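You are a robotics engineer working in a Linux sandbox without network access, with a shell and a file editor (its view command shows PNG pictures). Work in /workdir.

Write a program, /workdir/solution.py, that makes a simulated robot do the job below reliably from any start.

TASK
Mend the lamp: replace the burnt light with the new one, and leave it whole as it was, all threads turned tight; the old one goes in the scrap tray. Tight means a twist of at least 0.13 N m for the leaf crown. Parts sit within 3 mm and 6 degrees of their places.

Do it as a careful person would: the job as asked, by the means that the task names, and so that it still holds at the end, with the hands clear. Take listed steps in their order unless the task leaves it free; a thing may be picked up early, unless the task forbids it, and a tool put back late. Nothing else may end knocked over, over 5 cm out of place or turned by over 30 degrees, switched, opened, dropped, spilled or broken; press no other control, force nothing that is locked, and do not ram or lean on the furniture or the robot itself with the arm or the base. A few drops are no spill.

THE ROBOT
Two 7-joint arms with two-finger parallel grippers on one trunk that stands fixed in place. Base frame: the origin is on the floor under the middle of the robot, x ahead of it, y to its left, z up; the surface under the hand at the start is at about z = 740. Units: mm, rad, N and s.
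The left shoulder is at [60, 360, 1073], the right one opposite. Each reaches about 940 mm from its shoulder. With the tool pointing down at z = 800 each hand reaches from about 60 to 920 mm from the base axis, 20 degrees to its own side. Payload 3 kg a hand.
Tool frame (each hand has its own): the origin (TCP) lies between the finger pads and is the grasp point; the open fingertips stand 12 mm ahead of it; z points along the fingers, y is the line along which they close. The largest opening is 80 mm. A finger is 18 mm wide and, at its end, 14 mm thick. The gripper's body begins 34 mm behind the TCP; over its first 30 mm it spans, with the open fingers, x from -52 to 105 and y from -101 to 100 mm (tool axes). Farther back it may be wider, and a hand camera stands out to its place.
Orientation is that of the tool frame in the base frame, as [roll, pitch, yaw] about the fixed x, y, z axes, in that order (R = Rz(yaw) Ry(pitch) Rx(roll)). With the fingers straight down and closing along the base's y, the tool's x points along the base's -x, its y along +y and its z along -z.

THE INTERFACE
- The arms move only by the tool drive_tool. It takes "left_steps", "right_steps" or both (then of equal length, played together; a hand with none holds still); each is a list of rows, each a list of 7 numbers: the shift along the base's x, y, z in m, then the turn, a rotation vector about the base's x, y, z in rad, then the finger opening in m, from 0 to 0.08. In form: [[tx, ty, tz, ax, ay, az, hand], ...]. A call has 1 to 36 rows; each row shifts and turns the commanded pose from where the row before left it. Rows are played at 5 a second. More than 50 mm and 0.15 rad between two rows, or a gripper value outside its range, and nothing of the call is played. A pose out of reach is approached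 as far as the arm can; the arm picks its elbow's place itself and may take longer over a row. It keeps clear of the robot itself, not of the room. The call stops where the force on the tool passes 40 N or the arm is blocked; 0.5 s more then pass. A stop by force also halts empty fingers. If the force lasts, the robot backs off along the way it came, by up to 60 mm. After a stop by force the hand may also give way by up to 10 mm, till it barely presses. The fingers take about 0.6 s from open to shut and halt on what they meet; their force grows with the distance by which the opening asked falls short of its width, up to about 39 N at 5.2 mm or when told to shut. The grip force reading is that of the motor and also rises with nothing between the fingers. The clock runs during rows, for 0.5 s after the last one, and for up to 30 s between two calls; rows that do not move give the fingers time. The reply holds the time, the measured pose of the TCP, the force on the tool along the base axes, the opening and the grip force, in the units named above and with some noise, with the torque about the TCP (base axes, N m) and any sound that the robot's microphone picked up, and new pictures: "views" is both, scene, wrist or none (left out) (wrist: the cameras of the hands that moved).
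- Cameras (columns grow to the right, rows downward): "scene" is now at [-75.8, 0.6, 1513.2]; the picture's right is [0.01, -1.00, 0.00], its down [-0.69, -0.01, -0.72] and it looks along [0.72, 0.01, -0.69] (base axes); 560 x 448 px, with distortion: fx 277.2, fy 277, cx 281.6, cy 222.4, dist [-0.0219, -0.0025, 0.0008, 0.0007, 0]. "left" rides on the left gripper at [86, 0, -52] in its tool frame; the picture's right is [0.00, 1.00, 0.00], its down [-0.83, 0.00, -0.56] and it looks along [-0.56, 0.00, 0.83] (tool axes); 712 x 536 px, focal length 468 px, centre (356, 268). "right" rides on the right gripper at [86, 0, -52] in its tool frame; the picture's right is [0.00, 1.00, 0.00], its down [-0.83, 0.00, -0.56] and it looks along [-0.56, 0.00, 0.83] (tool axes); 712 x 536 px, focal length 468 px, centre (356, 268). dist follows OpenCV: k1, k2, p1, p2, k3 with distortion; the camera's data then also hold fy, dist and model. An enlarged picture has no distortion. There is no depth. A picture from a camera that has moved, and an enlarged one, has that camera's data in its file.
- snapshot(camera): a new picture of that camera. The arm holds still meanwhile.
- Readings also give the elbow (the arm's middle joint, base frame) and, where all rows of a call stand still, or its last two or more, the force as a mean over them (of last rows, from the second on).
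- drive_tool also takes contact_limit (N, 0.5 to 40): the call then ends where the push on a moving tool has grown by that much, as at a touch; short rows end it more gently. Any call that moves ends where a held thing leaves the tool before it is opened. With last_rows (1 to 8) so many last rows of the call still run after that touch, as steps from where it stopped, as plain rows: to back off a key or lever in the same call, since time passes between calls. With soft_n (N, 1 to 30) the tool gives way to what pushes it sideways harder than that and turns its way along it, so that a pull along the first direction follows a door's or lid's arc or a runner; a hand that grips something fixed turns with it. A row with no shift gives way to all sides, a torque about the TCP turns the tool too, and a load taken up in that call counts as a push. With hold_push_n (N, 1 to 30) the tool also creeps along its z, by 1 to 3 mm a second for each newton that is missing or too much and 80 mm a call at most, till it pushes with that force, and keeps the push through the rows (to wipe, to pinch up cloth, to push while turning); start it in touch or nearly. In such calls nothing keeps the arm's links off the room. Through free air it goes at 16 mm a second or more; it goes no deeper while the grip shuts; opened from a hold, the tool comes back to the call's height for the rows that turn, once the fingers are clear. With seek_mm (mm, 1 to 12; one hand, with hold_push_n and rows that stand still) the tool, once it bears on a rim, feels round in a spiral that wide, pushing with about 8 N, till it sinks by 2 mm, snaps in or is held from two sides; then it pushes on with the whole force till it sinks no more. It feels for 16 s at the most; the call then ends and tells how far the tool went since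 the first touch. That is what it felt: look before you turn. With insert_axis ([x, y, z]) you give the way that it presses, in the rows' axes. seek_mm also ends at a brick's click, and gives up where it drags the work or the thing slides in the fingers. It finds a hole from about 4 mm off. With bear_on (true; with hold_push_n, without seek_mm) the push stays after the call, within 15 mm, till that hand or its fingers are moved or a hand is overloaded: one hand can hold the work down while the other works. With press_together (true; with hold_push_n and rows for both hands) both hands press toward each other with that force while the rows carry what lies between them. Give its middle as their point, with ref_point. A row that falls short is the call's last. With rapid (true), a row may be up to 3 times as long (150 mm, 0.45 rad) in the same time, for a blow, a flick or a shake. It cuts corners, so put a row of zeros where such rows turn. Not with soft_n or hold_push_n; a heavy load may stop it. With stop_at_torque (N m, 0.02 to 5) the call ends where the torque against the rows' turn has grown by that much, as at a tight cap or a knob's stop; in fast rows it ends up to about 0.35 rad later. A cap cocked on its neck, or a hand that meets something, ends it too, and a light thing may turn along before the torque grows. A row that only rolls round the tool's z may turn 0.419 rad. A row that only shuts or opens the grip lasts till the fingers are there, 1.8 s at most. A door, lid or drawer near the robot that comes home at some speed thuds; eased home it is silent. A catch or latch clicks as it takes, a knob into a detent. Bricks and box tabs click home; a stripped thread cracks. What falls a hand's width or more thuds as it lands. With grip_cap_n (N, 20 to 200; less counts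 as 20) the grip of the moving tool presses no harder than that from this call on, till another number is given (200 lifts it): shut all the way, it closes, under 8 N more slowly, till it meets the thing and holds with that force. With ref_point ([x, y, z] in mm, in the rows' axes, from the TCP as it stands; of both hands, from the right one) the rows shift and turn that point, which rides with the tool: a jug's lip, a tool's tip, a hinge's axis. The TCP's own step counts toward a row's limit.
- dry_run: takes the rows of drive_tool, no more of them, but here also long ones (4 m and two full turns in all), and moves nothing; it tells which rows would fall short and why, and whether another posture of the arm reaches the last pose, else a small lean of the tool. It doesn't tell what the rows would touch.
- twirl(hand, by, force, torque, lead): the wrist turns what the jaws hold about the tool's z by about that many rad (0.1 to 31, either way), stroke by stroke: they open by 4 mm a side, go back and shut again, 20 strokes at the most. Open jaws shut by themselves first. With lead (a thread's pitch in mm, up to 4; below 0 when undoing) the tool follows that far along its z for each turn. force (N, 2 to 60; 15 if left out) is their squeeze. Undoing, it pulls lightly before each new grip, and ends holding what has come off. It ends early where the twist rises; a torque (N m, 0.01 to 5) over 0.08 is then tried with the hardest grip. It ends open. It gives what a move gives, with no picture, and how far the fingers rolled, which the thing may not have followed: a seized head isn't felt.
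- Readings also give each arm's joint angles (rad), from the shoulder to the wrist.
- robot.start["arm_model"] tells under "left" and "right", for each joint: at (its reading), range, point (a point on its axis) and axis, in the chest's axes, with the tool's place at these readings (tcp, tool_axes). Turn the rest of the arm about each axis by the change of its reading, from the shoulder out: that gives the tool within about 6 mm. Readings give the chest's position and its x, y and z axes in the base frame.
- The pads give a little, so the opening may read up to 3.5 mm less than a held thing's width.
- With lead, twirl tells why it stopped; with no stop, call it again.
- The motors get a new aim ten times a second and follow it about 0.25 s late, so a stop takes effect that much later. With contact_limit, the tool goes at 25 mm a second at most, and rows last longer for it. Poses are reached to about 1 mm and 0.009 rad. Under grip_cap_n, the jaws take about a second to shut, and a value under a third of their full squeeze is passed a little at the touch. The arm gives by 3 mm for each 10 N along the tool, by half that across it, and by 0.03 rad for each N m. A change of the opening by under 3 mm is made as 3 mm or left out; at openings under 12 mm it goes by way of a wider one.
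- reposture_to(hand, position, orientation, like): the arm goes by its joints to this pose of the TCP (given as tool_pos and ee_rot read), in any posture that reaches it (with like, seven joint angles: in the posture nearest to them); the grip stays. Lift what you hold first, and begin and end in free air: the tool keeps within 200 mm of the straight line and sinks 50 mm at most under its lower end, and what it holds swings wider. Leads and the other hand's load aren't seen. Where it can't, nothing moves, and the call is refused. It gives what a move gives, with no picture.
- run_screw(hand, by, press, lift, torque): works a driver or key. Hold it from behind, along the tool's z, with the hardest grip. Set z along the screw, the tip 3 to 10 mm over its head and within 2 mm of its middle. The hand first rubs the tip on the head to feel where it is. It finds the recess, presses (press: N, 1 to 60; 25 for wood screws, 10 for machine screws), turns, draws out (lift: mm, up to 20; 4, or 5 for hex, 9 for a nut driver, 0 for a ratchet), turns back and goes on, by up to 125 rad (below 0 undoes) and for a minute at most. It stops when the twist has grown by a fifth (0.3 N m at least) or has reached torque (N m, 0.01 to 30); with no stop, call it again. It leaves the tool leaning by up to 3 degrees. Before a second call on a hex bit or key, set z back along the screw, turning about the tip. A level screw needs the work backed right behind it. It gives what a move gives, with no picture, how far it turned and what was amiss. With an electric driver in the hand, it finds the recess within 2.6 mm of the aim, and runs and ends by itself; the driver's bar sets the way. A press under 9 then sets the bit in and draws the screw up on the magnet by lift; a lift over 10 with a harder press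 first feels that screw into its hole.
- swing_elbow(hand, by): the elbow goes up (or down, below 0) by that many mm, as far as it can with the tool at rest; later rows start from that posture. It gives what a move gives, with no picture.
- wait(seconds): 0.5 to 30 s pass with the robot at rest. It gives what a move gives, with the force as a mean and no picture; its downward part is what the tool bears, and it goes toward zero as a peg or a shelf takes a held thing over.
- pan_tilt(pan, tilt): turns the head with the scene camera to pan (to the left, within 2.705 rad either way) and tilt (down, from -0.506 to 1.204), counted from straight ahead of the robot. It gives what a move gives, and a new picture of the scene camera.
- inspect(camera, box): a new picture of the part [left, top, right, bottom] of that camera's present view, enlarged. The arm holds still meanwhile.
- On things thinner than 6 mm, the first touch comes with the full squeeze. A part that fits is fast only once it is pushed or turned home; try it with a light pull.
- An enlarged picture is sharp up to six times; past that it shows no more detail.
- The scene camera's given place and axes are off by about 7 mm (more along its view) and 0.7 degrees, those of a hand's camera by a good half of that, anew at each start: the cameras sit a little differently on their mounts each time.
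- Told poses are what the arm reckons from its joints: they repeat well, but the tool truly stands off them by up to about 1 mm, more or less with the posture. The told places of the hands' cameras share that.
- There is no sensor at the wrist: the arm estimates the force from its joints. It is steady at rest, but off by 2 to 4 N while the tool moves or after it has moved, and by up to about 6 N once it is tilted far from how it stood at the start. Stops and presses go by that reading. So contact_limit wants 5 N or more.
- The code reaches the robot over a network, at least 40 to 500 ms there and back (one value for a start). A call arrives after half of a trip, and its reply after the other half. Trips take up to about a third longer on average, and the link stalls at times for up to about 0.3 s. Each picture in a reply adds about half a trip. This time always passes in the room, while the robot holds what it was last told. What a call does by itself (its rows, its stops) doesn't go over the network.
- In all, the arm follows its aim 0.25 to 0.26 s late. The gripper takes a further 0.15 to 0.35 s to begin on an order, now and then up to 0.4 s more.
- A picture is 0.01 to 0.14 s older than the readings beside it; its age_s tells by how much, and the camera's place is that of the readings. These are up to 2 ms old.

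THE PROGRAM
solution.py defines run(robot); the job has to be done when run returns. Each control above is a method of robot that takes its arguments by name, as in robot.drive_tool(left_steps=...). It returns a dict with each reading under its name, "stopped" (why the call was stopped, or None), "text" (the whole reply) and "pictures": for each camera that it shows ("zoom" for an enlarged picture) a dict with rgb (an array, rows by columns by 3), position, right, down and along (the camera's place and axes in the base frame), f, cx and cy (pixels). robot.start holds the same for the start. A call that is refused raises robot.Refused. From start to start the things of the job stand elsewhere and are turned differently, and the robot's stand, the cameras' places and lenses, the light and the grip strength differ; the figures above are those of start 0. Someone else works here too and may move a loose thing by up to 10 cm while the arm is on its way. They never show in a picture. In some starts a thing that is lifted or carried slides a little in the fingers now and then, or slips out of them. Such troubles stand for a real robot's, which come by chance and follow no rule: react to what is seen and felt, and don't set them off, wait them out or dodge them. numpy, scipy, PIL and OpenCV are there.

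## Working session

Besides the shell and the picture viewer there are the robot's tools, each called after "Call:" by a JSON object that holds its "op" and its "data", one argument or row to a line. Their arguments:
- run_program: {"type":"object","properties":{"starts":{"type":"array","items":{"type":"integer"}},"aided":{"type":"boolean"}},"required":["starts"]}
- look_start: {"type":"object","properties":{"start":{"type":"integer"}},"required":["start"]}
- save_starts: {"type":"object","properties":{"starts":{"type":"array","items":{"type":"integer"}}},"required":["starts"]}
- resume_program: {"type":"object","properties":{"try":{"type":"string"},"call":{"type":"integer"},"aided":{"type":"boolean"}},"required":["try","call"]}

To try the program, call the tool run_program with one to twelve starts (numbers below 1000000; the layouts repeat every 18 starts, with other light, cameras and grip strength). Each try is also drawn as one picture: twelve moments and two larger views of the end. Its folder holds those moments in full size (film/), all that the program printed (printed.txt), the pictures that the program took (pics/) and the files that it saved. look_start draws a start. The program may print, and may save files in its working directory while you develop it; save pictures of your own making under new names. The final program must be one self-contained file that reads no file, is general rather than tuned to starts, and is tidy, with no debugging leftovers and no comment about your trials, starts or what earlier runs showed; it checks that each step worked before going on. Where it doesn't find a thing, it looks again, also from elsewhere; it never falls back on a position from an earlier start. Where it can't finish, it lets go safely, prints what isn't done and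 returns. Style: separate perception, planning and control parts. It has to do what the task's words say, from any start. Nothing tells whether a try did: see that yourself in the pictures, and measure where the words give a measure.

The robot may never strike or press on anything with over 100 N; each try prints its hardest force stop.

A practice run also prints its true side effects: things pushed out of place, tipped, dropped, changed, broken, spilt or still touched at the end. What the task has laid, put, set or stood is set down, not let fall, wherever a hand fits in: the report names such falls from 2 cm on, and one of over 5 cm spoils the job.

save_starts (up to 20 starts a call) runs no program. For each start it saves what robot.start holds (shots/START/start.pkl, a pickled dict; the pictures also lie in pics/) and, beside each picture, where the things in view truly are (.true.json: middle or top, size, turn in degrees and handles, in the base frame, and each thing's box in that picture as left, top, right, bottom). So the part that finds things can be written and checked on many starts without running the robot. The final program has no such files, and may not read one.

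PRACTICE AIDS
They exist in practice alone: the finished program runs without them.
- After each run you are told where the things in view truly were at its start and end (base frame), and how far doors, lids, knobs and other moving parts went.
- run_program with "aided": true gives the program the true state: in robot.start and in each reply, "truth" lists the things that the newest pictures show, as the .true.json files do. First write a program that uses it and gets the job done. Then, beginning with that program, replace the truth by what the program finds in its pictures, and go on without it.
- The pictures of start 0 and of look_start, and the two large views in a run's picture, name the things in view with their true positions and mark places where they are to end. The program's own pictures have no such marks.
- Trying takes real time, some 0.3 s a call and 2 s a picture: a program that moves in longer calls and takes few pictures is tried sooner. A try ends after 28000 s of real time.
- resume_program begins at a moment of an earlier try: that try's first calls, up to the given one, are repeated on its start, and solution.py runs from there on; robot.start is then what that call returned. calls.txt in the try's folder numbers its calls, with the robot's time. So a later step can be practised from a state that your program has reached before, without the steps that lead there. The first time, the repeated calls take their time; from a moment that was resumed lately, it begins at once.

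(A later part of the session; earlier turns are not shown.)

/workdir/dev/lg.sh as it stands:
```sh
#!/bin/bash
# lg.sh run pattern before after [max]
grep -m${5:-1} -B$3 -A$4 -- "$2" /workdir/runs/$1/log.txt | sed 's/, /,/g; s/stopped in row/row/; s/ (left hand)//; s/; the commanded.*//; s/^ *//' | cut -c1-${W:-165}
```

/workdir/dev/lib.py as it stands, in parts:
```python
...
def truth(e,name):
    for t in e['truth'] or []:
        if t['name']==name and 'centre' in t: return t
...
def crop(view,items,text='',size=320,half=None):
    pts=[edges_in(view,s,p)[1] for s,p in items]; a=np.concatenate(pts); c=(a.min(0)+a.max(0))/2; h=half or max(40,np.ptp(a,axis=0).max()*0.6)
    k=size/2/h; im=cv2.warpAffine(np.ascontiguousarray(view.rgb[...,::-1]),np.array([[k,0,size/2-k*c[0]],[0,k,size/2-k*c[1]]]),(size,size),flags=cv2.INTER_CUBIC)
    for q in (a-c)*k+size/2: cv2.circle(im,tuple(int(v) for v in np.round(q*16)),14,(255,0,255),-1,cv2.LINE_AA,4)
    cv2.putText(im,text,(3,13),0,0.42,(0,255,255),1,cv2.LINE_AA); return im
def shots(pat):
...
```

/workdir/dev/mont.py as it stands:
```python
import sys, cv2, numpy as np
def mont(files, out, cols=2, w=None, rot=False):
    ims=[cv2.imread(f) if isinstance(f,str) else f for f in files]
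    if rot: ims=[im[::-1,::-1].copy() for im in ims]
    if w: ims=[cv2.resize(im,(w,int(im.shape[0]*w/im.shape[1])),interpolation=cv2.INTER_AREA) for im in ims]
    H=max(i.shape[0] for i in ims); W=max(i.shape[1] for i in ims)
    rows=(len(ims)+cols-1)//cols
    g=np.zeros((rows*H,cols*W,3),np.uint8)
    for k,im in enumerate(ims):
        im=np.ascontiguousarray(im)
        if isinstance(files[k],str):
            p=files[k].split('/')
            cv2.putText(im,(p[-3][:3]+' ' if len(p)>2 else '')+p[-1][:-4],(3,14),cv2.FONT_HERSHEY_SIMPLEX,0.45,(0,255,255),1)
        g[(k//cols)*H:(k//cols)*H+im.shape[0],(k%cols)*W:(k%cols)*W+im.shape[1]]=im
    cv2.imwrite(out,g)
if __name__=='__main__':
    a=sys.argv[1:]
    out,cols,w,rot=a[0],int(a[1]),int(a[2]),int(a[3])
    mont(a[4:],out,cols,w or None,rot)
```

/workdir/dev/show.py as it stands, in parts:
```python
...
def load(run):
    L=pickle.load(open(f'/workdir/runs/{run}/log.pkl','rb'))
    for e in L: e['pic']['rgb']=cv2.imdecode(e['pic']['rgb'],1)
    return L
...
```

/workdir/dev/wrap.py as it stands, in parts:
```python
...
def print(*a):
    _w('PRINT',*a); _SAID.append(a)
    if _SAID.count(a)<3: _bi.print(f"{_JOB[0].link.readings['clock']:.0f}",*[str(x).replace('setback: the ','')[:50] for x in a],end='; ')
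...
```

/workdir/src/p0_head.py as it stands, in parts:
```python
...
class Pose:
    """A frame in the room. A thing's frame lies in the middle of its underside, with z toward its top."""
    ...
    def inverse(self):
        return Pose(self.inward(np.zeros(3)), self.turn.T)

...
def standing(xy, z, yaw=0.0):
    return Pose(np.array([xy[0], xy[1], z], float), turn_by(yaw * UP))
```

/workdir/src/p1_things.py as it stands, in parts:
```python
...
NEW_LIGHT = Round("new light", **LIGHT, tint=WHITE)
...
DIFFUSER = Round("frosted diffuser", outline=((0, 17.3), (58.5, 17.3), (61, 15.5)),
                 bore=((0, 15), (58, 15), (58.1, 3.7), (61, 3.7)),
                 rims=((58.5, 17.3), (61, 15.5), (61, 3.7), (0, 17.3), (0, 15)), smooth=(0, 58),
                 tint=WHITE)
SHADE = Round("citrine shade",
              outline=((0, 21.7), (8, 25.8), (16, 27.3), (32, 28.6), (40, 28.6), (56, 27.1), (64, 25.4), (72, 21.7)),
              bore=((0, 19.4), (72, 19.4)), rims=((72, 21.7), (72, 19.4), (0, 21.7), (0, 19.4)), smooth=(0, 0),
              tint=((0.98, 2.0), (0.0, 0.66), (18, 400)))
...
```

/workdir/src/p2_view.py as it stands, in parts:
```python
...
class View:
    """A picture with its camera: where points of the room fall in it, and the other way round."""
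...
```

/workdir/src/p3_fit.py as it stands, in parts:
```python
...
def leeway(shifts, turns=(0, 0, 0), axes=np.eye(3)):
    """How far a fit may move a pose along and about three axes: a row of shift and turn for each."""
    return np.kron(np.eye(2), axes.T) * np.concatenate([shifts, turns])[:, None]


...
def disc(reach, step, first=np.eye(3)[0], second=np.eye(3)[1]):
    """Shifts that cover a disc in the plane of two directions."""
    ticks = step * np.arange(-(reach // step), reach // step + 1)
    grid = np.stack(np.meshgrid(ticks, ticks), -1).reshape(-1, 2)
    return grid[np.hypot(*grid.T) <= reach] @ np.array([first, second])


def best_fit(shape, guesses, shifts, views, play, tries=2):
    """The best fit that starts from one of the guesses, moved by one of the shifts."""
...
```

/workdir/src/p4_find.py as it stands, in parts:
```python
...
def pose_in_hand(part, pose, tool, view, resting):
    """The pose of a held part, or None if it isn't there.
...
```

```bash
cd /workdir && cat dev/wrap.py dev/lib.py dev/show.py dev/pick.py dev/t_sh2.py dev/t_way.py dev/t_plan.py
```

```text
# ---- development logging (not part of the final file) ----
import pickle as _pickle, time as _time, inspect as _inspect, traceback as _tb, builtins as _bi
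_LOG=[]; _F=open('log.txt','w'); _TR={}; _JOB=[]
def _w(*a): _bi.print(*a,file=_F,flush=True)
_SAID=[]
def print(*a):
    _w('PRINT',*a); _SAID.append(a)
    if _SAID.count(a)<3: _bi.print(f"{_JOB[0].link.readings['clock']:.0f}",*[str(x).replace('setback: the ','')[:50] for x in a],end='; ')
_SKIP=('tool_pos','ee_rot','wrist_force','moment','finger_gap','grip_force','joint angles','elbow','chest','head pan','clock','joints allow','mean force')
def _stack():
    out=[]; f=_inspect.currentframe()
    while f:
        n=f.f_code.co_name
        if n[0] not in '_<' and n not in('run','insist','drive','first','call','inner','picture') and f.f_globals is globals(): out.append(n)
        f=f.f_back
    return out[::-1]
_N=[0]; _call=Link.call
def _logged(self,control,**kw):
    r=_call(self,control,**kw); _N[0]+=1; st=_stack()
    for t in r.get('truth') or []:
        if 'centre' in t: _TR[t['name']]=t
    side=kw.get('hand') or kw.get('camera') or ('left' if 'left_steps' in kw else 'right' if 'right_steps' in kw else 'scene')
    if control=='dry_run':
        if 'fall short' in r['text']: _w('   DRY',side,r['text'][:260].replace('\n',' '))
    elif control in('snapshot','pan_tilt'):
        pic=dict(r['pictures'][side]); pic['rgb']=cv2.imencode('.png',pic['rgb'])[1]
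        a=[a for a in (_JOB[0].worker,_JOB[0].helper) if a.side==side or side=='scene'][0]; P=lambda p:None if p is None else (p.place,p.turn); W=_JOB[0].world
        _LOG.append(dict(tag=' '.join(st),side=side,pic=pic,p=a.tool.place,R=a.tool.turn,gap=a.gap,truth=r.get('truth'),mount=a.mount,balance=a.balance,
            load=a.load and (a.load[0].name,P(a.load[1])),parts={k.name:P(v) for k,v in W.parts.items()},foot=P(W.foot),tray=P(W.tray),call=_N[0]))
        _w(f'#{_N[0]} PIC {len(_LOG)-1}','>'.join(st))
    else:
        a=[a for a in (_JOB[0].worker,_JOB[0].helper) if a.side==side][0]; S=side; R=a.tool.turn
        extra=[l[:100+100*('reach' in l)] for l in r['text'].split('\n') if not any(k in l.split(':')[0] for k in _SKIP)]
        rows=np.array(kw.get(S+'_steps',[[0]*7])); miss=a.tool.place-a.aim.place-rows[:,:3].sum(0)*1000
        _w(f"#{_N[0]} {r['clock']:.0f} {S[0]} {'>'.join([s for s in st if s not in('move','follow')][-2:])}",np.round(a.tool.place,1).tolist(),round(np.arctan2(R[0,1],-R[1,1]),2),round(np.arctan2(R[2,0],-R[2,2]),3),
           'e',np.round(miss,1).tolist(),'F',r[S+'_wrist_force'],'Mz',r[S+'_moment'][2],'g',r[S+'_finger_gap'],(str(r[S+'_joint angles'])+str(r[S+'_elbow']) if 'reach' in r['text'] or 'blocked' in r['text'] else '')+' | '.join(extra).replace('the force on the tool changed by as much as was asked','TOUCH')[:300])
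    return r
Link.call=_logged
def _fmt(shape,p):
    if not p: return 'None'
    s=f"{np.round(p.place,1).tolist()} tilt {np.degrees(p.tilt):.1f}"; t=_TR.get({'lamp foot':'marble lamp foot'}.get(shape.name,shape.name))
    if t: s+=f"  ERR {np.round(p.at(shape.height/2)-t['centre'],1).tolist()[:2]} z {t['foot_top_z'][0]} tilt {t['tilt']}"
    return s
def _spy(name,shape=None):
    f=globals()[name]
    def inner(*a,**k):
        t0=_time.process_time(); _AG.clear(); r=f(*a,**k); s=shape or a[0]
        _w('     SEE',name,s.name,_fmt(s,r),'ag',_AG[-1:],f'{_time.process_time()-t0:.1f}s'); return r
    globals()[name]=inner
_AG=[]; _lr=looks_right
def looks_right(part,fit,views): _AG.append(round(float(fit.agreement),2)); return _lr(part,fit,views)
for _n in('confirm','find_on_rod','pose_in_hand','find_part'): _spy(_n)
_spy('sight_foot',FOOT); _spy('find_foot',FOOT); _spy('find_tray',TRAY)
_routes=routes; _NR=[0]
def routes(reach,start,goal,gap,cloud,load):
    yield from _routes(reach,start,goal,gap,cloud,load)
    _NR[0]+=1; _pickle.dump((reach.sign,start,goal,gap,cloud,load and (load[0].name,load[1].place,load[1].turn)),open(f'noway{_NR[0]}.pkl','wb'))
_init=Job.__init__
def _i(self,robot): _JOB[:]=[self]; _init(self,robot)
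Job.__init__=_i
_run=run
def run(robot):
    try: _run(robot)
    except Exception: _w(_tb.format_exc()); _bi.print(_tb.format_exc()[-100:])
    finally: _pickle.dump(_LOG,open('log.pkl','wb'))
import sys,glob,time,pickle,os
os.environ['OMP_NUM_THREADS']=os.environ['OPENBLAS_NUM_THREADS']='1'
sys.path.insert(0,'/workdir/dev'); os.chdir('/workdir')
from show import load
from mont import mont
for _f in sorted(glob.glob('src/p*.py')): exec(compile(open(_f).read(),_f,'exec'))
np.set_printoptions(suppress=True,precision=2,linewidth=200)
MOUNTS=pickle.load(open('dev/mounts.pkl','rb'))
BY={s.name:s for s in (NEW_LIGHT,BURNT_LIGHT,DIFFUSER,SHADE,COLLAR,CROWN,FOOT,TRAY)}
def truth(e,name):
    for t in e['truth'] or []:
        if t['name']==name and 'centre' in t: return t
def frames(pat):
    for f in sorted(glob.glob(f'runs/{pat}/log.pkl')):
        run=f.split('/')[1]; L=load(run)
        if run not in MOUNTS:
            MOUNTS[run]=calibrate_mount([e['pic'] for e in L if e['side']=='left' and e['tag'] in('start','cal')],np.ones(3)); pickle.dump(MOUNTS,open('dev/mounts.pkl','wb'))
        bal=white_balance([e['pic'] for e in L if e['side']=='left' and e['tag'] in('start','cal')])
        for i,e in enumerate(L):
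            if e['side']=='left':
                e['run'],e['i']=run,i; e['view']=View(e['pic'],MOUNTS[run] if MOUNTS[run] is not None else np.zeros(6),bal); yield e
def crop(view,items,text='',size=320,half=None):
    pts=[edges_in(view,s,p)[1] for s,p in items]; a=np.concatenate(pts); c=(a.min(0)+a.max(0))/2; h=half or max(40,np.ptp(a,axis=0).max()*0.6)
    k=size/2/h; im=cv2.warpAffine(np.ascontiguousarray(view.rgb[...,::-1]),np.array([[k,0,size/2-k*c[0]],[0,k,size/2-k*c[1]]]),(size,size),flags=cv2.INTER_CUBIC)
    for q in (a-c)*k+size/2: cv2.circle(im,tuple(int(v) for v in np.round(q*16)),14,(255,0,255),-1,cv2.LINE_AA,4)
    cv2.putText(im,text,(3,13),0,0.42,(0,255,255),1,cv2.LINE_AA); return im
def shots(pat):
    for f in sorted(glob.glob(f'runs/{pat}/log.pkl')):
        run=f.split('/')[1]
        for i,e in enumerate(load(run)):
            if e['side']!='scene' and e['mount'] is not None:
                e['run'],e['i']=run,i; e['view']=v=View(e['pic'],e['mount'],e['balance']); e['tool']=Pose(e['p'],e['R'])
                e['parts']={BY[k]:Pose(*p) for k,p in e['parts'].items()}; v.known=dict(e['parts'])
                for k in('foot','tray'): e[k]=e[k] and Pose(*e[k])
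                if e['load']: e['load']=(BY[e['load'][0]],Pose(*e['load'][1])); v.known[e['load'][0]]=e['tool']@e['load'][1]
                yield e
def true_pose(e,part):
    t=truth(e,part.name); return t and standing(t['centre'],t['foot_top_z'][0])
def world_of(run):
    L=load(run); k=[i for i,e in enumerate(L) if e['foot']][0]; e=L[k]; W=World(); W.foot=Pose(*e['foot']); W.tray=Pose(*e['tray'])
    vs=[View(x['pic'],balance=white_balance([x['pic']])) if x['side']=='scene' else View(x['pic'],e['mount'],e['balance']) for x in L[:k]]
    W.bare=np.any([bare_mat(v.above_fingers() if i else v,W.grid) for i,v in enumerate(vs)],0); W.map_table(W.bare); W.views=vs; return W
import sys,pickle,cv2,numpy as np
sys.path.insert(0,'/workdir/dev')
from mont import mont
def load(run):
    L=pickle.load(open(f'/workdir/runs/{run}/log.pkl','rb'))
    for e in L: e['pic']['rgb']=cv2.imdecode(e['pic']['rgb'],1)
    return L
if __name__=='__main__':
    ims=[]
    for run in sys.argv[1].split(','):
        for i,e in enumerate(load(run)):
            if any(k in e['tag'] for k in sys.argv[2].split(',')):
                im=np.ascontiguousarray(e['pic']['rgb'][...,::-1]); cv2.putText(im,f"{run} {i} {e['tag']}",(5,22),0,0.7,(0,255,255),2); ims.append(im)
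    mont(ims,'/workdir/pics/m.png',int(sys.argv[3]),int(sys.argv[4]))
import sys,cv2,numpy as np
sys.path.insert(0,'/workdir/dev')
from show import load; from mont import mont
ims=[];C={}
for a in sys.argv[3:]:
    run,ii=a.split(':')
    if run not in C: C[run]=load(run)
    for i in ii.split(','):
        e=C[run][int(i)]; im=np.ascontiguousarray(e['pic']['rgb'][...,::-1]); cv2.putText(im,f"{run} {i} {e['tag']}",(5,22),0,0.7,(0,255,255),2); ims.append(im)
mont(ims,'/workdir/pics/m.png',int(sys.argv[1]),int(sys.argv[2]))
from lib import *
for e in shots('010_start[0135]'):
    if e['load'] and e['load'][0] is SHADE and 'lift look_in_hand' in e['tag']:
        v=e['view']; t=truth(e,SHADE.name); tp=true_pose(e,SHADE)
        p=pose_in_hand(SHADE,tp,e['tool'],v,False); v.known={SHADE:p}; rod=standing(e['foot'].place,768)
        L=NEW_LIGHT if e['i']>40 else BURNT_LIGHT
        s=f"{e['run']} {e['i']} {p.at(36)-t['centre']} {np.degrees(p.tilt):.1f} {t['tilt']}"
        for S in (DIFFUSER,L):
            f=best_fit(S,[rod],disc(2.2,.7),[v],leeway((.5,.5,.2))); s+=f" | {f.agreement:.2f} {f.support:.0f} {looks_right(S,f,[v])}"
        print(s,truth(e,DIFFUSER.name) and truth(e,DIFFUSER.name)['foot_top_z'])
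from lib import *
for f in sys.argv[1:]:
    sign,start,goal,gap,cloud,load=pickle.load(open(f,'rb')); reach=Reach('left' if sign>0 else 'right')
    print(f,start,goal,load and load[0],'allows goal',reach.allows(goal,-4),'clear',round(reach.clearance(start,gap,cloud),1),round(reach.clearance(goal,gap,cloud),1))
    for z in (900,950):
        P=path_through([start,at_height(start,z),at_height(goal,z),goal],30)
        print('  ',z,''.join('.' if reach.allows(p,-4) else 'X' for p in P),[round(reach.clearance(p,gap,cloud)) for p in P])
    if load:
        part=BY[load[0]]; pose=tool_pose(goal)@Pose(*load[1:]); pts=pose.inward(cloud); d=np.hypot(*pts.T[:2]); print('   nearest',cloud[d.argmin()],d.min())
from lib import *
import json,collections
G=collections.defaultdict(list); D=[]
for e in frames('009*'):
    if e['tag'] in('cal','start'): G[e['run']].append(e)
    D.append(Pose(e['p'],e['R']).inward(np.array(e['pic']['position'])))
print('cam in tool',np.mean(D,0),np.std(D,0),np.abs(D-np.mean(D,0)).max(0),e['pic']['down'])
L,R=Reach('left'),Reach('right'); ims=[]
pl=np.array([637.2,162,785,3.883,.72]); pr=np.array([643.15,103.7,782,.7416,.8])
print('tested pair',[hand_distance(tool_pose(pl+[0,0,dz,0,0]).inward(tool_pose(pr).outward(hand_skin(80))),28).min() for dz in (0,20)])
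for run,es in G.items():
    S=pickle.load(open(f'shots/{run[9:]}/start.pkl','rb')); pic=S['pictures']['scene']; vs=[e['view'] for e in es]
    W=World(); W.foot=standing(truth(es[-1],'marble lamp foot')['centre'],740); W.tray=first(map(find_tray,vs[::-1]),"x")
    bare=bare_mat(vs+[View(pic,balance=white_balance([pic]))],W.grid); W.map_table(bare)
    W.parts={BURNT_LIGHT:W.rod,NEW_LIGHT:standing(truth(es[-1],'new light')['centre'],740)}; t0=time.time()
    pair=next(pull_postures(L,R,W),None); t1=time.time()-t0
    for p in (CROWN,COLLAR,SHADE,DIFFUSER): W.parts[p]=standing(W.rod.place,p.seat)
    out=[]
    for p in (CROWN,COLLAR,SHADE,DIFFUSER):
        c,g=next(grips(L,p,W.parts[p],W.cloud())); ih=tool_pose(g).inverse()@W.parts.pop(p)
        q=next(placements(L,p,ih,parking_spots(W,p,[L],W.rod.place,zip((L,R),pair) and list(zip((L,R),pair))),g[3],W.cloud())); W.parts[p]=tool_pose(q)@ih; out.append((g[2].round(1),g[4].round(2)))
    gn=next(grips(L,NEW_LIGHT,W.parts[NEW_LIGHT],W.cloud()),None)
    rt=next(routes(L,moved(q,60*UP),at_height(pair[0],885),46,W.cloud(),None),None)
    print(run,W.foot.place[:2],pair[0][3:],pair[1][3:],np.ravel(out),gn and (round(gn[0],1),gn[1][3:]),rt and len(rt),len(W.cloud()),round(t1,1),round(time.time()-t0,1))
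    im=np.dstack([bare*120,(W.room>0)*90,bare*0]).astype(np.uint8); im=cv2.resize(im,None,fx=2,fy=2,interpolation=0)
    for P,col in ((W.cloud(),(0,0,255)),(tool_pose(pair[0]).outward(hand_skin(28)),(0,255,255)),(tool_pose(pair[1]).outward(hand_skin(80)),(255,255,255))):
        ij=np.clip(((P-W.grid[0,0])[:,:2]/4).astype(int),0,np.array(im.shape[:2])-1); im[ij[:,0],ij[:,1]]=col
    ims.append(im[::-1,::-1])
mont(ims,'pics/m.png',4)
```

```bash
cd /workdir && cat > dev/t_cov.py <<'E'
from lib import *
ims=[]
for pat in sys.argv[1:]:
  for e in shots(pat):
    if e['load'] and e['load'][0] is SHADE and 'lift look_in_hand' in e['tag']:
        v=e['view']; tp=e['tool']@e['load'][1]
        p=pose_in_hand(SHADE,tp,e['tool'],v,False)
        if p: v.known[SHADE]=p
        rod=standing(e['foot'].place,768)
        s=f"{e['run'][2:]} {e['i']}"; it=[]
        for S in (DIFFUSER,NEW_LIGHT):
            f=best_fit(S,[rod],disc(2.2,.7),[v],leeway((.5,.5,.2))); s+=f" | {f.agreement:.2f} {f.support:.0f}"; it.append((S,f.pose))
        print(s,truth(e,DIFFUSER.name) and truth(e,DIFFUSER.name)['foot_top_z'],e['tool'].place)
        ims.append(crop(v,it[:1],s,half=110))
mont(ims,'pics/m.png',5)
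E
python dev/t_cov.py '012*' '011*'
```

```text
2_start1 20 | 0.59 38 | 0.00 0 [768.0, 829.0] [633.3  10.8 931.9]
2_start2 23 | 0.60 38 | 0.00 0 [768.0, 829.0] [683.7 111.2 931.7]
2_start3 20 | 0.21 1 | 0.00 0 [869.0, 932.0] [784.8  10.5 931.5]
2_start3 23 | 0.23 3 | 0.00 0 [901.0, 966.0] [785.   10.6 933.4]
2_start3 26 | 0.31 10 | 0.00 0 [798.0, 865.0] [783.1  12.5 933.3]
2_start3 29 | 0.21 1 | 0.00 0 [898.0, 961.0] [792.3   8.8 948.7]
2_start3 32 | 0.33 13 | 0.00 0 [798.0, 865.0] [783.1  11.5 929.2]
2_start3 37 | 0.59 38 | 0.00 0 [768.0, 829.0] [784.1  12.2 932. ]
2_start4 20 | 0.60 35 | 0.00 0 [768.0, 829.0] [785.6 161.1 931.3]
2_start6 25 | 0.60 38 | 0.00 0 [768.0, 829.0] [633.8 160.  931.9]
2_start7 22 | 0.63 40 | 0.00 0 [768.0, 829.0] [684.7   9.7 930.5]
1_start0 21 | 0.50 29 | 0.00 0 [768.0, 829.0] [732.8 209.3 932.2]
1_start1 21 | 0.61 39 | 0.00 0 [768.0, 829.0] [634.5  11.4 932.6]
1_start2 24 | 0.61 38 | 0.00 0 [768.0, 829.0] [685.  111.2 932.8]
1_start3 21 | 0.56 35 | 0.00 0 [768.0, 829.0] [786.1   9.9 931.3]
1_start4 22 | 0.57 33 | 0.00 0 [768.0, 829.0] [785.4 160.5 931.7]
1_start5 21 | 0.57 36 | 0.00 0 [768.0, 829.0] [734.4 110.5 932.1]
```

View /workdir/pics/m.png

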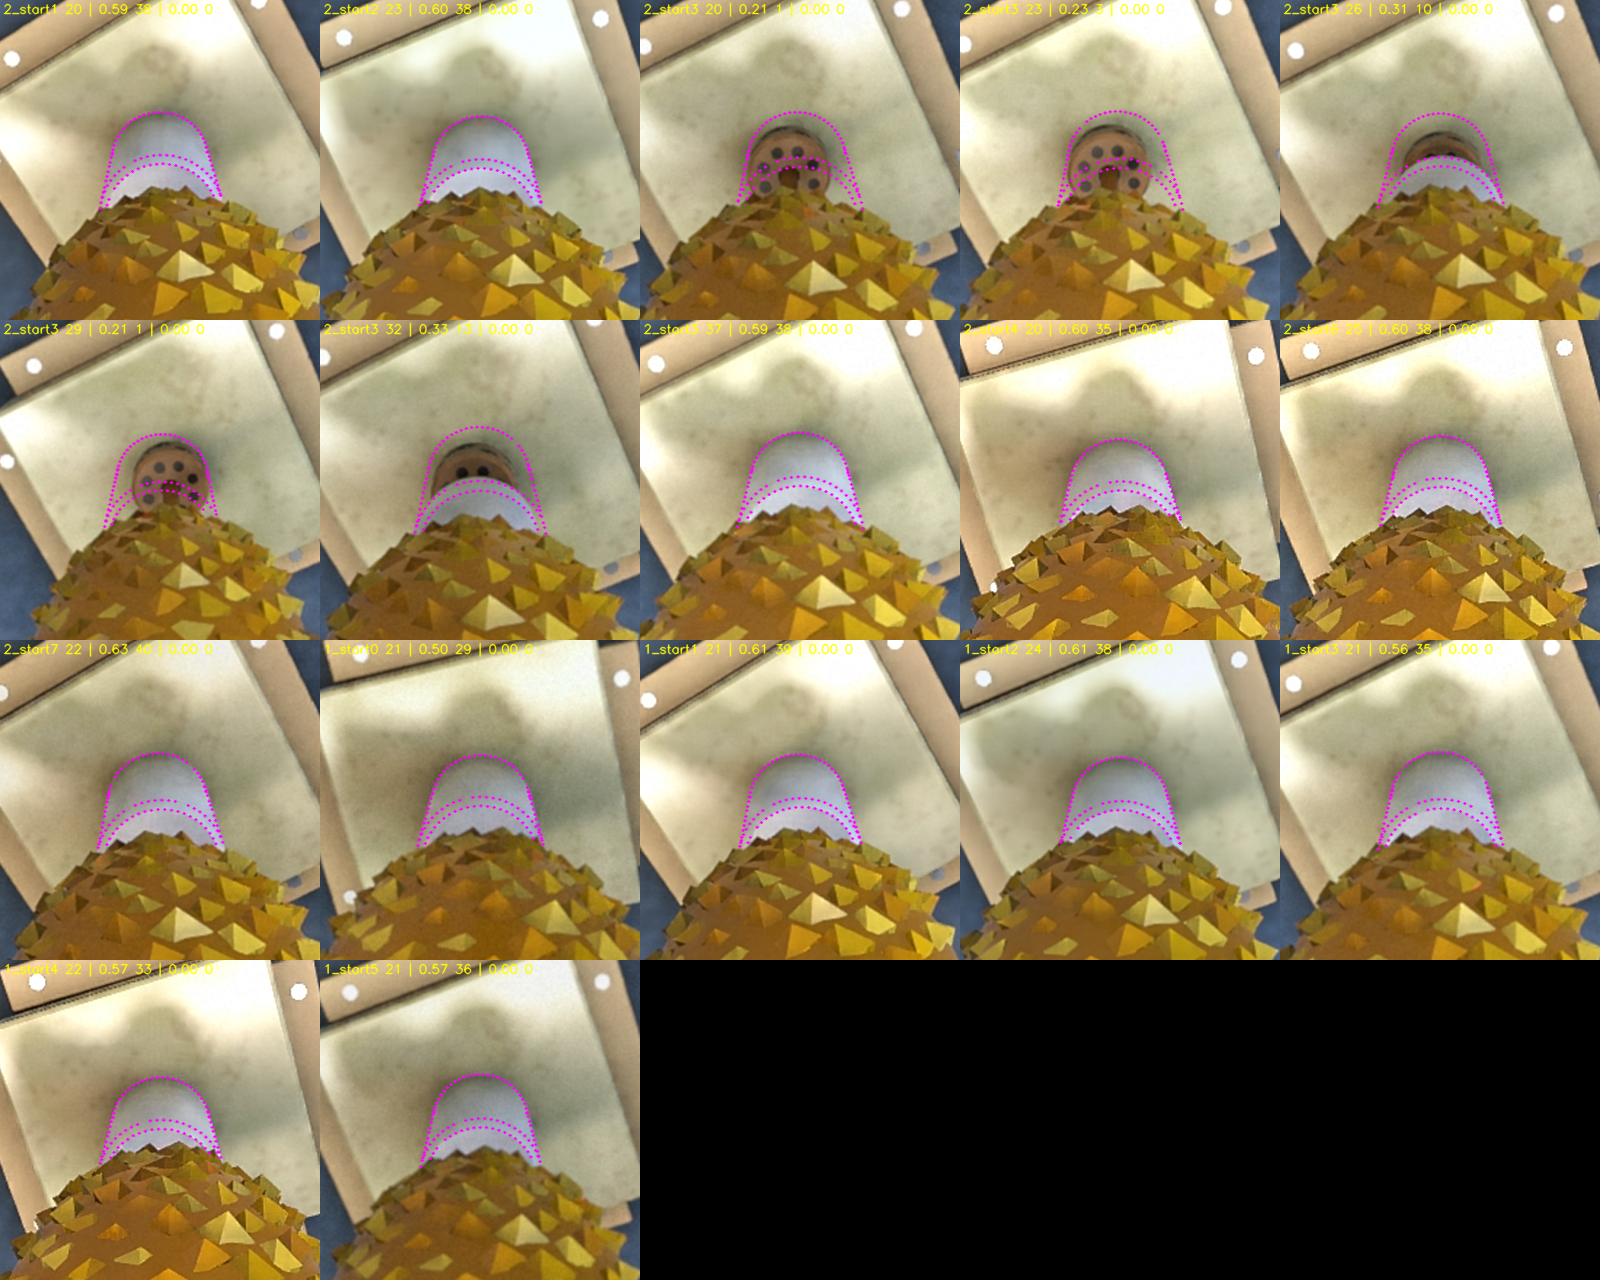

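```bash
cd /workdir && W=190 dev/lg.sh 012_start3 'PIC 18 ' 2 44; echo ......; W=190 dev/lg.sh 012_start3 'PIC 35 ' 2 16
```

```text
#111 160 l close_in>set_opening [587.5,43.4,809.2] -0.44 0.195 e [-0.0,0.3,-0.1] F [-1.2,-0.5,0.5] Mz -0.08 g 75.4 
#113 162 l close_in>travel [783.9,11.5,884.4] -0.45 0.295 e [-0.1,-0.1,0.4] F [-1.5,0.1,1.3] Mz -0.05 g 75.4 
#114 PIC 18 take_off>pick>close_in>confirm>look
SEE confirm citrine shade [785.2,11.4,768.0] tilt 0.1  ERR [-0.9,1.4] z 768.0 tilt 0 ag [0.8] 0.1s
#115 163 l pick>close_in [783.7,11.4,884.2] -0.45 0.297 e [-0.3,-0.2,0.2] F [-1.2,0.7,0.7] Mz -0.04 g 75.4 
#116 166 l close_in>feel [784.3,11.6,827.8] -0.45 0.297 e [0.3,0.0,-0.3] F [0.7,-0.1,2.3] Mz 0.03 g 75.4 
#117 168 l grasp>set_opening [784.2,11.5,827.8] -0.45 0.297 e [0.2,-0.1,-0.3] F [0.5,0.0,2.1] Mz 0.03 g 54.8 
#118 PIC 19 take_off>pick>look_in_hand>look
SEE pose_in_hand citrine shade [785.4,11.2,767.7] tilt 0.0  ERR [-0.7,1.4] z 768.0 tilt 0 ag [0.66] 1.0s
#119 170 l carry>lift [785.1,10.7,828.7] -0.45 0.297 e [-0.0,-0.2,-0.1] F [-0.1,1.4,0.8] Mz -0.01 g 54.8 
#120 176 l lift>feel [784.8,10.5,931.5] -0.45 0.297 e [-0.3,-0.4,-0.3] F [-0.7,-0.3,0.6] Mz 0.06 g 54.8 
#121 PIC 20 take_off>park>carry>lift>look_in_hand>look
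SEE pose_in_hand citrine shade [785.3,10.1,872.0] tilt 0.0  ERR [-1.4,1.3] z 872.0 tilt 0 ag [0.63] 0.9s
SEE sight_foot lamp foot [785.5,11.2,740.0] tilt 0.0  ERR [0.5,1.2] z 740.0 tilt 0 ag [] 0.1s
#122 183 l lift>feel [785.6,10.5,830.5] -0.45 0.299 e [0.5,-0.4,2.7] F [-1.1,-1.1,5.4] Mz 0.02 g 54.8 
#123 184 l release>ease [785.6,10.5,830.5] -0.45 0.297 e [0.5,-0.4,0.0] F [-1.2,-1.0,3.1] Mz 0.01 g 54.8 
#124 185 l release>set_opening [785.5,10.4,830.6] -0.45 0.293 e [0.4,-0.5,0.1] F [-0.6,-0.6,1.8] Mz 0.04 g 74.8 
PRINT setback: the citrine shade took something along
#125 186 l recover>set_opening [785.5,10.4,830.6] -0.45 0.293 e [0.4,-0.5,0.1] F [-0.6,-0.8,1.7] Mz 0.04 g 80.0 
#126 190 l recover>feel [785.3,11.2,914.6] -0.45 0.293 e [0.2,0.3,-0.4] F [-1.2,-0.8,0.9] Mz -0.02 g 80.0 
#127 191 l close_in>set_opening [785.4,10.4,914.8] -0.45 0.293 e [0.3,-0.5,-0.2] F [-1.1,-0.6,1.4] Mz -0.07 g 74.8 
#129 192 l close_in>travel [784.4,11.0,884.6] -0.45 0.298 e [0.4,0.1,0.6] F [-0.1,-0.7,2.4] Mz -0.01 g 74.8 
#130 PIC 21 take_off>pick>close_in>confirm>look
SEE confirm citrine shade [785.4,11.5,771.1] tilt 0.0  ERR [-2.6,1.5] z 768.0 tilt 0 ag [0.41] 0.1s
#131 193 l pick>close_in [784.5,10.6,883.6] -0.45 0.298 e [0.5,-0.3,-0.4] F [-0.4,-0.1,2.4] Mz 0.08 g 74.8 
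#132 196 l close_in>feel [784.4,10.4,830.9] -0.45 0.298 e [0.4,-0.5,-0.3] F [-0.3,-0.2,2.1] Mz 0.05 g 74.8 
#133 197 l close_in>centre [784.4,10.5,831.1] -0.45 0.298 e [0.6,-0.7,-0.1] F [-0.2,-0.3,1.9] Mz 0.06 g 74.8 
#134 198 l grasp>set_opening [784.4,10.6,831.1] -0.45 0.298 e [0.6,-0.6,-0.1] F [-0.3,0.0,2.1] Mz 0.06 g 53.4 
#135 PIC 22 take_off>pick>look_in_hand>look
SEE pose_in_hand citrine shade [787.0,9.6,769.0] tilt 1.5  ERR [-1.1,1.0] z 768.0 tilt 0 ag [0.69] 0.9s
#136 201 l carry>lift [785.8,10.3,832.1] -0.45 0.265 e [0.6,-0.5,-0.0] F [-0.2,-0.7,1.7] Mz 0.03 g 53.4 
#137 206 l lift>feel [785.0,10.6,933.4] -0.45 0.267 e [-0.2,-0.2,-0.3] F [-1.4,-0.5,-0.5] Mz -0.07 g 53.4 
#138 PIC 23 take_off>park>carry>lift>look_in_hand>look
SEE pose_in_hand citrine shade [785.1,10.5,870.4] tilt 0.7  ERR [-1.1,1.3] z 870.0 tilt 1 ag [0.62] 1.0s
SEE sight_foot lamp foot [784.6,11.0,740.0] tilt 0.0  ERR [-0.4,1.0] z 740.0 tilt 0 ag [] 0.1s
#139 214 l lift>feel [785.6,10.7,831.5] -0.45 0.267 e [0.4,-0.1,0.4] F [-0.8,0.1,1.3] Mz 0.06 g 53.4 
#140 214 l release>ease [785.6,10.7,831.5] -0.45 0.267 e [0.4,-0.1,-0.0] F [-0.5,-0.3,1.4] Mz 0.06 g 53.4 
#141 215 l release>set_opening [785.6,10.7,831.6] -0.45 0.267 e [0.4,-0.1,0.1] F [-0.8,-0.1,1.7] Mz 0.05 g 75.4 
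PRINT setback: the citrine shade took something along
#142 216 l recover>set_opening [785.6,10.7,831.5] -0.45 0.267 e [0.4,-0.1,0.0] F [-0.8,-0.2,1.6] Mz 0.05 g 80.0 
#143 220 l recover>feel [785.0,10.2,914.5] -0.45 0.267 e [-0.2,-0.6,-0.5] F [-1.1,0.8,0.2] Mz -0.14 g 80.0 
#144 222 l close_in>set_opening [784.9,10.1,914.7] -0.45 0.267 e [-0.3,-0.7,-0.3] F [-0.9,0.7,0.2] Mz -0.14 g 75.1 
#146 223 l close_in>travel [783.1,10.9,883.6] -0.45 0.3 e [-0.2,-0.5,-0.4] F [-1.0,-1.0,2.7] Mz 0.0 g 75.1 
#147 PIC 24 take_off>pick>close_in>confirm>look
SEE confirm citrine shade [784.2,12.3,768.3] tilt 0.0  ERR [-2.8,2.3] z 768.0 tilt 0 ag [0.46] 0.1s
#148 224 l pick>close_in [783.2,11.0,883.8] -0.45 0.3 e [-0.1,-0.4,-0.2] F [-1.0,-1.1,2.8] Mz 0.0 g 75.1 
#149 227 l close_in>feel [783.6,10.9,829.4] -0.45 0.3 e [0.3,-0.5,1.0] F [-1.9,0.1,3.8] Mz 0.07 g 75.1 
......
#210 320 l close_in>set_opening [739.2,89.5,905.4] -0.38 0.62 e [-0.0,-0.5,-0.3] F [-0.2,0.1,1.8] Mz 0.12 g 74.8 
#212 322 l close_in>travel [783.2,13.6,884.8] -0.44 0.3 e [-0.4,-0.4,0.8] F [-0.7,-0.4,1.4] Mz 0.07 g 74.8 
#213 PIC 35 take_off>pick>close_in>confirm>look
SEE confirm citrine shade [785.4,13.0,768.2] tilt 0.2  ERR [-0.7,1.1] z 768.0 tilt 0 ag [0.8] 0.1s
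#214 324 l pick>close_in [783.5,13.5,883.5] -0.45 0.3 e [-0.1,-0.5,-0.5] F [-1.0,0.2,0.7] Mz 0.11 g 74.8 
#215 327 l close_in>feel [783.8,13.4,828.3] -0.45 0.3 e [0.2,-0.6,-0.0] F [-0.7,0.3,2.1] Mz -0.01 g 74.8 
#216 328 l close_in>centre [783.9,14.4,828.3] -0.45 0.3 e [0.3,-0.0,-0.0] F [-0.2,-0.1,1.8] Mz -0.08 g 74.8 
#217 330 l grasp>set_opening [783.4,14.0,828.1] -0.45 0.3 e [-0.2,-0.4,-0.2] F [-0.2,0.0,1.8] Mz -0.14 g 54.8 
#218 PIC 36 take_off>pick>look_in_hand>look
SEE pose_in_hand citrine shade [785.3,13.7,767.6] tilt 0.0  ERR [-1.0,1.7] z 768.0 tilt 0 ag [0.68] 0.9s
#219 332 l carry>lift [783.3,12.1,828.3] -0.45 0.3 e [-0.2,0.4,-0.8] F [-0.9,0.8,1.5] Mz -0.08 g 54.8 
#220 336 l lift>feel [784.1,12.2,932.0] -0.45 0.3 e [0.6,0.5,-0.1] F [-0.5,-0.6,-0.2] Mz -0.1 g 54.8 
#221 PIC 37 take_off>park>carry>lift>look_in_hand>look
SEE pose_in_hand citrine shade [785.5,11.8,872.1] tilt 0.0  ERR [-1.4,1.7] z 872.0 tilt 0 ag [0.65] 1.0s
SEE sight_foot lamp foot [784.4,11.4,740.0] tilt 0.0  ERR [-0.6,0.4] z 740.0 tilt 0 ag [] 0.1s
#223 341 l carry>travel [561.4,-124.1,838.9] -0.44 0.304 e [0.3,-0.3,-0.7] F [-0.2,-1.0,0.7] Mz 0.05 g 54.8 
#224 PIC 38 take_off>park>carry>look_in_hand>look
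SEE pose_in_hand citrine shade [562.6,-124.6,779.5] tilt 0.0  ERR [-1.1,1.3] z 779.0 tilt 0 ag [0.72] 1.2s
#226 343 l set_down>travel [561.2,-123.8,813.0] -0.44 0.316 e [0.2,0.0,-0.1] F [-0.5,-0.3,0.6] Mz -0.01 g 54.8 
```

```bash
cd /workdir && cat > dev/t_sh5.py <<'E'
from lib import *
for pat in sys.argv[1:]:
  for e in shots(pat):
    if (e['load'] and e['load'][0] is SHADE and ('lift look_in_hand' in e['tag'] or 'pick look_in' in e['tag'])) and 'take_off' in e['tag']:
        f=truth(e,'marble lamp foot'); s=truth(e,SHADE.name); d=truth(e,DIFFUSER.name)
        c=np.array(f['centre'][:2])
        print(e['run'],e['i'],'rod err',(e['foot'].place[:2]-c).round(1),'shade',(s['centre'][:2]-c).round(1),s['tilt'],s['foot_top_z'],'dif',d and ((d['centre'][:2]-c).round(1),d['tilt'],d['foot_top_z']),e['gap'])
print(s,d)
E
python dev/t_sh5.py '012*' '011*'
```

```text
012_start1 19 rod err [-1.3 -0.1] shade [0. 0.] 0 [768.0, 840.0] dif (array([0., 1.]), 0, [768.0, 829.0]) 54
012_start1 20 rod err [-1.3 -0.1] shade [-1.  0.] 0 [873.0, 945.0] dif (array([0., 1.]), 0, [768.0, 829.0]) 54
012_start2 22 rod err [-0.1 -0.2] shade [0. 0.] 0 [768.0, 840.0] dif (array([0., 0.]), 0, [768.0, 829.0]) 55
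012_start2 23 rod err [-0.1 -0.2] shade [0. 1.] 0 [872.0, 944.0] dif (array([0., 0.]), 0, [768.0, 829.0]) 55
012_start3 19 rod err [0.2 1. ] shade [1. 0.] 0 [768.0, 840.0] dif (array([1., 0.]), 0, [768.0, 829.0]) 55
012_start3 20 rod err [0.2 1. ] shade [ 2. -1.] 0 [872.0, 944.0] dif (array([ 2., -1.]), 3, [869.0, 932.0]) 55
012_start3 22 rod err [0.2 1. ] shade [ 2. -1.] 0 [768.0, 840.0] dif (array([ 2., -1.]), 3, [800.0, 863.0]) 53
012_start3 23 rod err [0.2 1. ] shade [ 2. -1.] 1 [870.0, 943.0] dif (array([ 4., -1.]), 6, [901.0, 966.0]) 53
012_start3 25 rod err [0.2 1. ] shade [ 4. -2.] 0 [768.0, 840.0] dif (array([ 5., -1.]), 2, [801.0, 863.0]) 54
012_start3 26 rod err [0.2 1. ] shade [4. 0.] 0 [871.0, 944.0] dif (array([0., 0.]), 8, [798.0, 865.0]) 54
012_start3 28 rod err [0.2 1. ] shade [-3.  3.] 0 [768.0, 840.0] dif (array([-3.,  2.]), 2, [801.0, 863.0]) 46
012_start3 29 rod err [0.2 1. ] shade [2. 0.] 2 [866.0, 939.0] dif (array([2., 1.]), 3, [898.0, 961.0]) 46
012_start3 31 rod err [0.2 1. ] shade [2. 0.] 1 [768.0, 841.0] dif (array([2., 1.]), 5, [799.0, 864.0]) 54
012_start3 32 rod err [0.2 1. ] shade [ 3. -1.] 1 [867.0, 941.0] dif (array([0., 1.]), 9, [798.0, 865.0]) 54
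012_start3 36 rod err [-0.7  0.6] shade [1. 1.] 0 [768.0, 840.0] dif (array([1., 0.]), 0, [768.0, 829.0]) 55
012_start3 37 rod err [-0.7  0.6] shade [ 2. -1.] 0 [872.0, 944.0] dif (array([ 1., -1.]), 0, [768.0, 829.0]) 55
012_start4 19 rod err [1.  0.2] shade [1. 0.] 0 [768.0, 840.0] dif (array([0., 0.]), 0, [768.0, 829.0]) 54
012_start4 20 rod err [1.  0.2] shade [1. 1.] 0 [871.0, 943.0] dif (array([0., 0.]), 0, [768.0, 829.0]) 54
012_start6 24 rod err [-0.1  0.3] shade [0. 0.] 0 [768.0, 840.0] dif (array([0., 0.]), 0, [768.0, 829.0]) 55
012_start6 25 rod err [-0.1  0.3] shade [0. 1.] 0 [872.0, 944.0] dif (array([0., 0.]), 0, [768.0, 829.0]) 54
012_start7 21 rod err [0.2 0. ] shade [0. 0.] 0 [768.0, 840.0] dif (array([0., 0.]), 0, [768.0, 829.0]) 55
012_start7 22 rod err [0.2 0. ] shade [1. 0.] 0 [871.0, 943.0] dif (array([0., 0.]), 0, [768.0, 829.0]) 55
011_start0 21 rod err [-0.4 -0.7] shade [-1. -1.] 0 [872.0, 944.0] dif (array([0., 0.]), 0, [768.0, 829.0]) 54
011_start1 21 rod err [-0.2  0.3] shade [1. 1.] 0 [873.0, 945.0] dif (array([0., 1.]), 0, [768.0, 829.0]) 54
011_start2 24 rod err [-0.1 -0.1] shade [0. 1.] 0 [872.0, 944.0] dif (array([0., 0.]), 0, [768.0, 829.0]) 55
011_start3 21 rod err [0.3 0.8] shade [ 2. -1.] 0 [872.0, 944.0] dif (array([1., 0.]), 0, [768.0, 829.0]) 55
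011_start4 22 rod err [1.  0.3] shade [1. 0.] 0 [871.0, 944.0] dif (array([0., 1.]), 0, [768.0, 829.0]) 54
011_start5 21 rod err [ 0.4 -0.4] shade [0. 0.] 0 [872.0, 944.0] dif (array([0., 0.]), 0, [768.0, 829.0]) 55
{'name': 'citrine shade', 'centre': [735.0, 110.0, 908.0], 'size': [56.0, 54.0, 72.0], 'yaw': -90.0, 'tilt': 0, 'foot_top_z': [872.0, 944.0]} {'name': 'frosted diffuser', 'centre': [735.0, 110.0, 798.0], 'size': [35.0, 34.0, 61.0], 'yaw': -90.0, 'tilt': 0, 'foot_top_z': [768.0, 829.0]}
```

```bash
cd /workdir && cat > dev/t_x.py <<'E'
from lib import *
S=pickle.load(open('shots/3/start.pkl','rb')); print(S['left_tool_pos'],S['left_ee_rot'],{k:v for k,v in S['pictures']['left'].items() if k!='rgb'})
T=Pose(np.array(S['left_tool_pos']),Rotation.from_euler('xyz',S['left_ee_rot']).as_matrix()); tfc=View(S['pictures']['left']).told.inverse()@T
for e in shots('012_start3'):
    if 12<e['i']<40:
        t=e['view'].told@tfc; print(e['i'],e['tool'].place,t.place-e['tool'].place,Rotation.from_matrix(t.turn@e['tool'].turn.T).as_rotvec()*1000,e['foot'].place,e['load'] and e['load'][1].place, e['tool'].turn[2,1]*1000)
E
python dev/t_x.py
```

```text
[628.0, 250.0, 1129.8] [3.141, -0.002, -3.14] {'position': array([ 542. ,  249.9, 1183.2]), 'right': array([-0.,  1., -0.]), 'down': array([0.83, 0.  , 0.56]), 'along': array([ 0.56,  0.  , -0.83]), 'f': 467.7, 'cx': 356.0, 'cy': 268.0, 'age_s': 0.043}
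13 [784.7  11.  904. ] [ 0.56 -0.08 -0.33] [-2.73 -4.34 -1.08] [785.21  10.99 740.01] None -0.3994675760334229
14 [784.6  11.6 854.4] [ 0.59 -0.17 -0.21] [-2.86 -5.49 -1.78] [785.21  10.99 740.01] [-4.44  0.   18.95] -0.3994675760334368
15 [786.9   9.6 891. ] [ 0.7  -0.18 -0.57] [-2.73 -5.29 -1.77] [785.21  10.99 740.01] [-5.64 -0.18 18.63] -0.39970496565488317
16 [587.9  43.1 798.8] [ 0.81 -0.32 -0.27] [-2.28 -4.35 -1.73] [785.21  10.99 740.01] [-5.54 -0.17 18.49] -1.5624684321207463
17 [587.5  43.5 809.4] [ 0.61 -0.43 -0.52] [-2.02 -5.19 -0.71] [785.21  10.99 740.01] None -0.3996262353809024
18 [783.9  11.5 884.4] [ 0.71 -0.37 -0.62] [-2.39 -4.72 -2.34] [785.21  10.99 740.01] None 1.5238537224683961
19 [784.2  11.5 827.8] [ 0.79 -0.14 -0.3 ] [-1.99 -4.06 -1.82] [785.21  10.99 740.01] [-16.66  -0.    57.46] 1.5229245800389006
20 [784.8  10.5 931.5] [ 0.67 -0.1  -0.38] [-1.43 -3.99 -1.73] [785.21  10.99 740.01] [-17.3   -0.16  57.26] 1.5229245800389006
21 [784.4  11.  884.6] [ 0.47 -0.1  -0.29] [-2.14 -4.37 -0.64] [785.21  10.99 740.01] None 1.5224577242047843
22 [784.4  10.6 831.1] [ 0.73 -0.27 -0.38] [-1.29 -4.79 -0.01] [785.21  10.99 740.01] [-17.16  -0.    57.45] 3.434302216921814
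23 [785.   10.6 933.4] [ 0.89 -0.12 -0.4 ] [-1.81 -4.61 -0.99] [785.21  10.99 740.01] [-16.48  -0.35  59.49] -1.5362200515310966
24 [783.1  10.9 883.6] [ 0.7   0.08 -0.23] [-1.2  -5.03 -0.44] [785.21  10.99 740.01] None 1.5215194456321968
25 [783.4  11.1 829.6] [ 0.62 -0.47 -0.3 ] [-1.91 -4.19 -1.33] [785.21  10.99 740.01] [-18.17  -0.    58.37] -1.521519445632169
26 [783.1  12.5 933.3] [ 0.42 -0.24 -0.52] [-1.01 -5.45 -0.21] [785.21  10.99 740.01] [-12.97  -0.38  59.56] 0.5716539150057223
27 [785.   11.4 900.4] [ 0.43 -0.17 -0.4 ] [-1.3  -4.52 -1.25] [785.21  10.99 740.01] None -3.432185683811699
28 [785.6  11.9 850.4] [ 0.79 -0.42 -0.4 ] [-2.68 -5.94 -0.07] [785.21  10.99 740.01] [-16.35   0.    57.16] -6.302040808948431
29 [792.3   8.8 948.7] [ 0.67 -0.49 -0.33] [-1.73 -5.7  -0.92] [785.21  10.99 740.01] [-27.17   0.78  72.19] 1.5370573862082195
30 [780.6  12.7 884.1] [ 0.62 -0.47 -0.41] [-2.01 -3.71 -0.95] [785.21  10.99 740.01] None -1.5219893459130982
31 [780.9  13.6 828.9] [ 0.55 -0.24 -0.5 ] [-1.96 -5.25  0.65] [785.21  10.99 740.01] [-17.34   0.    59.51] -1.520575080983813
32 [783.1  11.5 929.2] [ 0.9  -0.43 -0.32] [-2.07 -4.43 -0.79] [785.21  10.99 740.01] [-9.31  0.31 57.02] -5.48445287042823
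33 [784.4   9.8 903.6] [ 0.91 -0.19 -0.14] [-1.83 -4.81 -0.75] [785.21  10.99 740.01] None 1.5215194456321828
34 [739.5  89.7 905.8] [ 0.44 -0.24 -0.56] [-1.07 -4.5  -1.56] [785.21  10.99 740.01] None 0.4820033670898116
35 [783.2  13.6 884.8] [ 1.01 -0.2  -0.48] [-3.58 -4.7  -1.46] [784.3   11.64 740.  ] None -7.253469331348336
36 [783.4  14.  828.1] [ 0.55 -0.35 -0.4 ] [-2.47 -5.51  0.36] [784.3   11.64 740.  ] [-15.94   0.    58.02] -6.298156911378902
37 [784.1  12.2 932. ] [ 0.61 -0.49 -0.47] [-2.1  -5.26 -1.49] [784.3   11.64 740.  ] [-16.97  -0.24  57.68] -5.342838193252625
38 [ 561.4 -124.1  838.9] [ 0.63 -0.55 -0.37] [-1.44 -4.44 -0.46] [784.3   11.64 740.  ] [-17.2   -0.05  56.89] -5.336184534117313
39 [ 561.1 -123.9  850.9] [ 1.08 -0.22 -0.55] [-1.94 -4.18 -1.67] [784.3   11.64 740.  ] None -3.414759907035478
```

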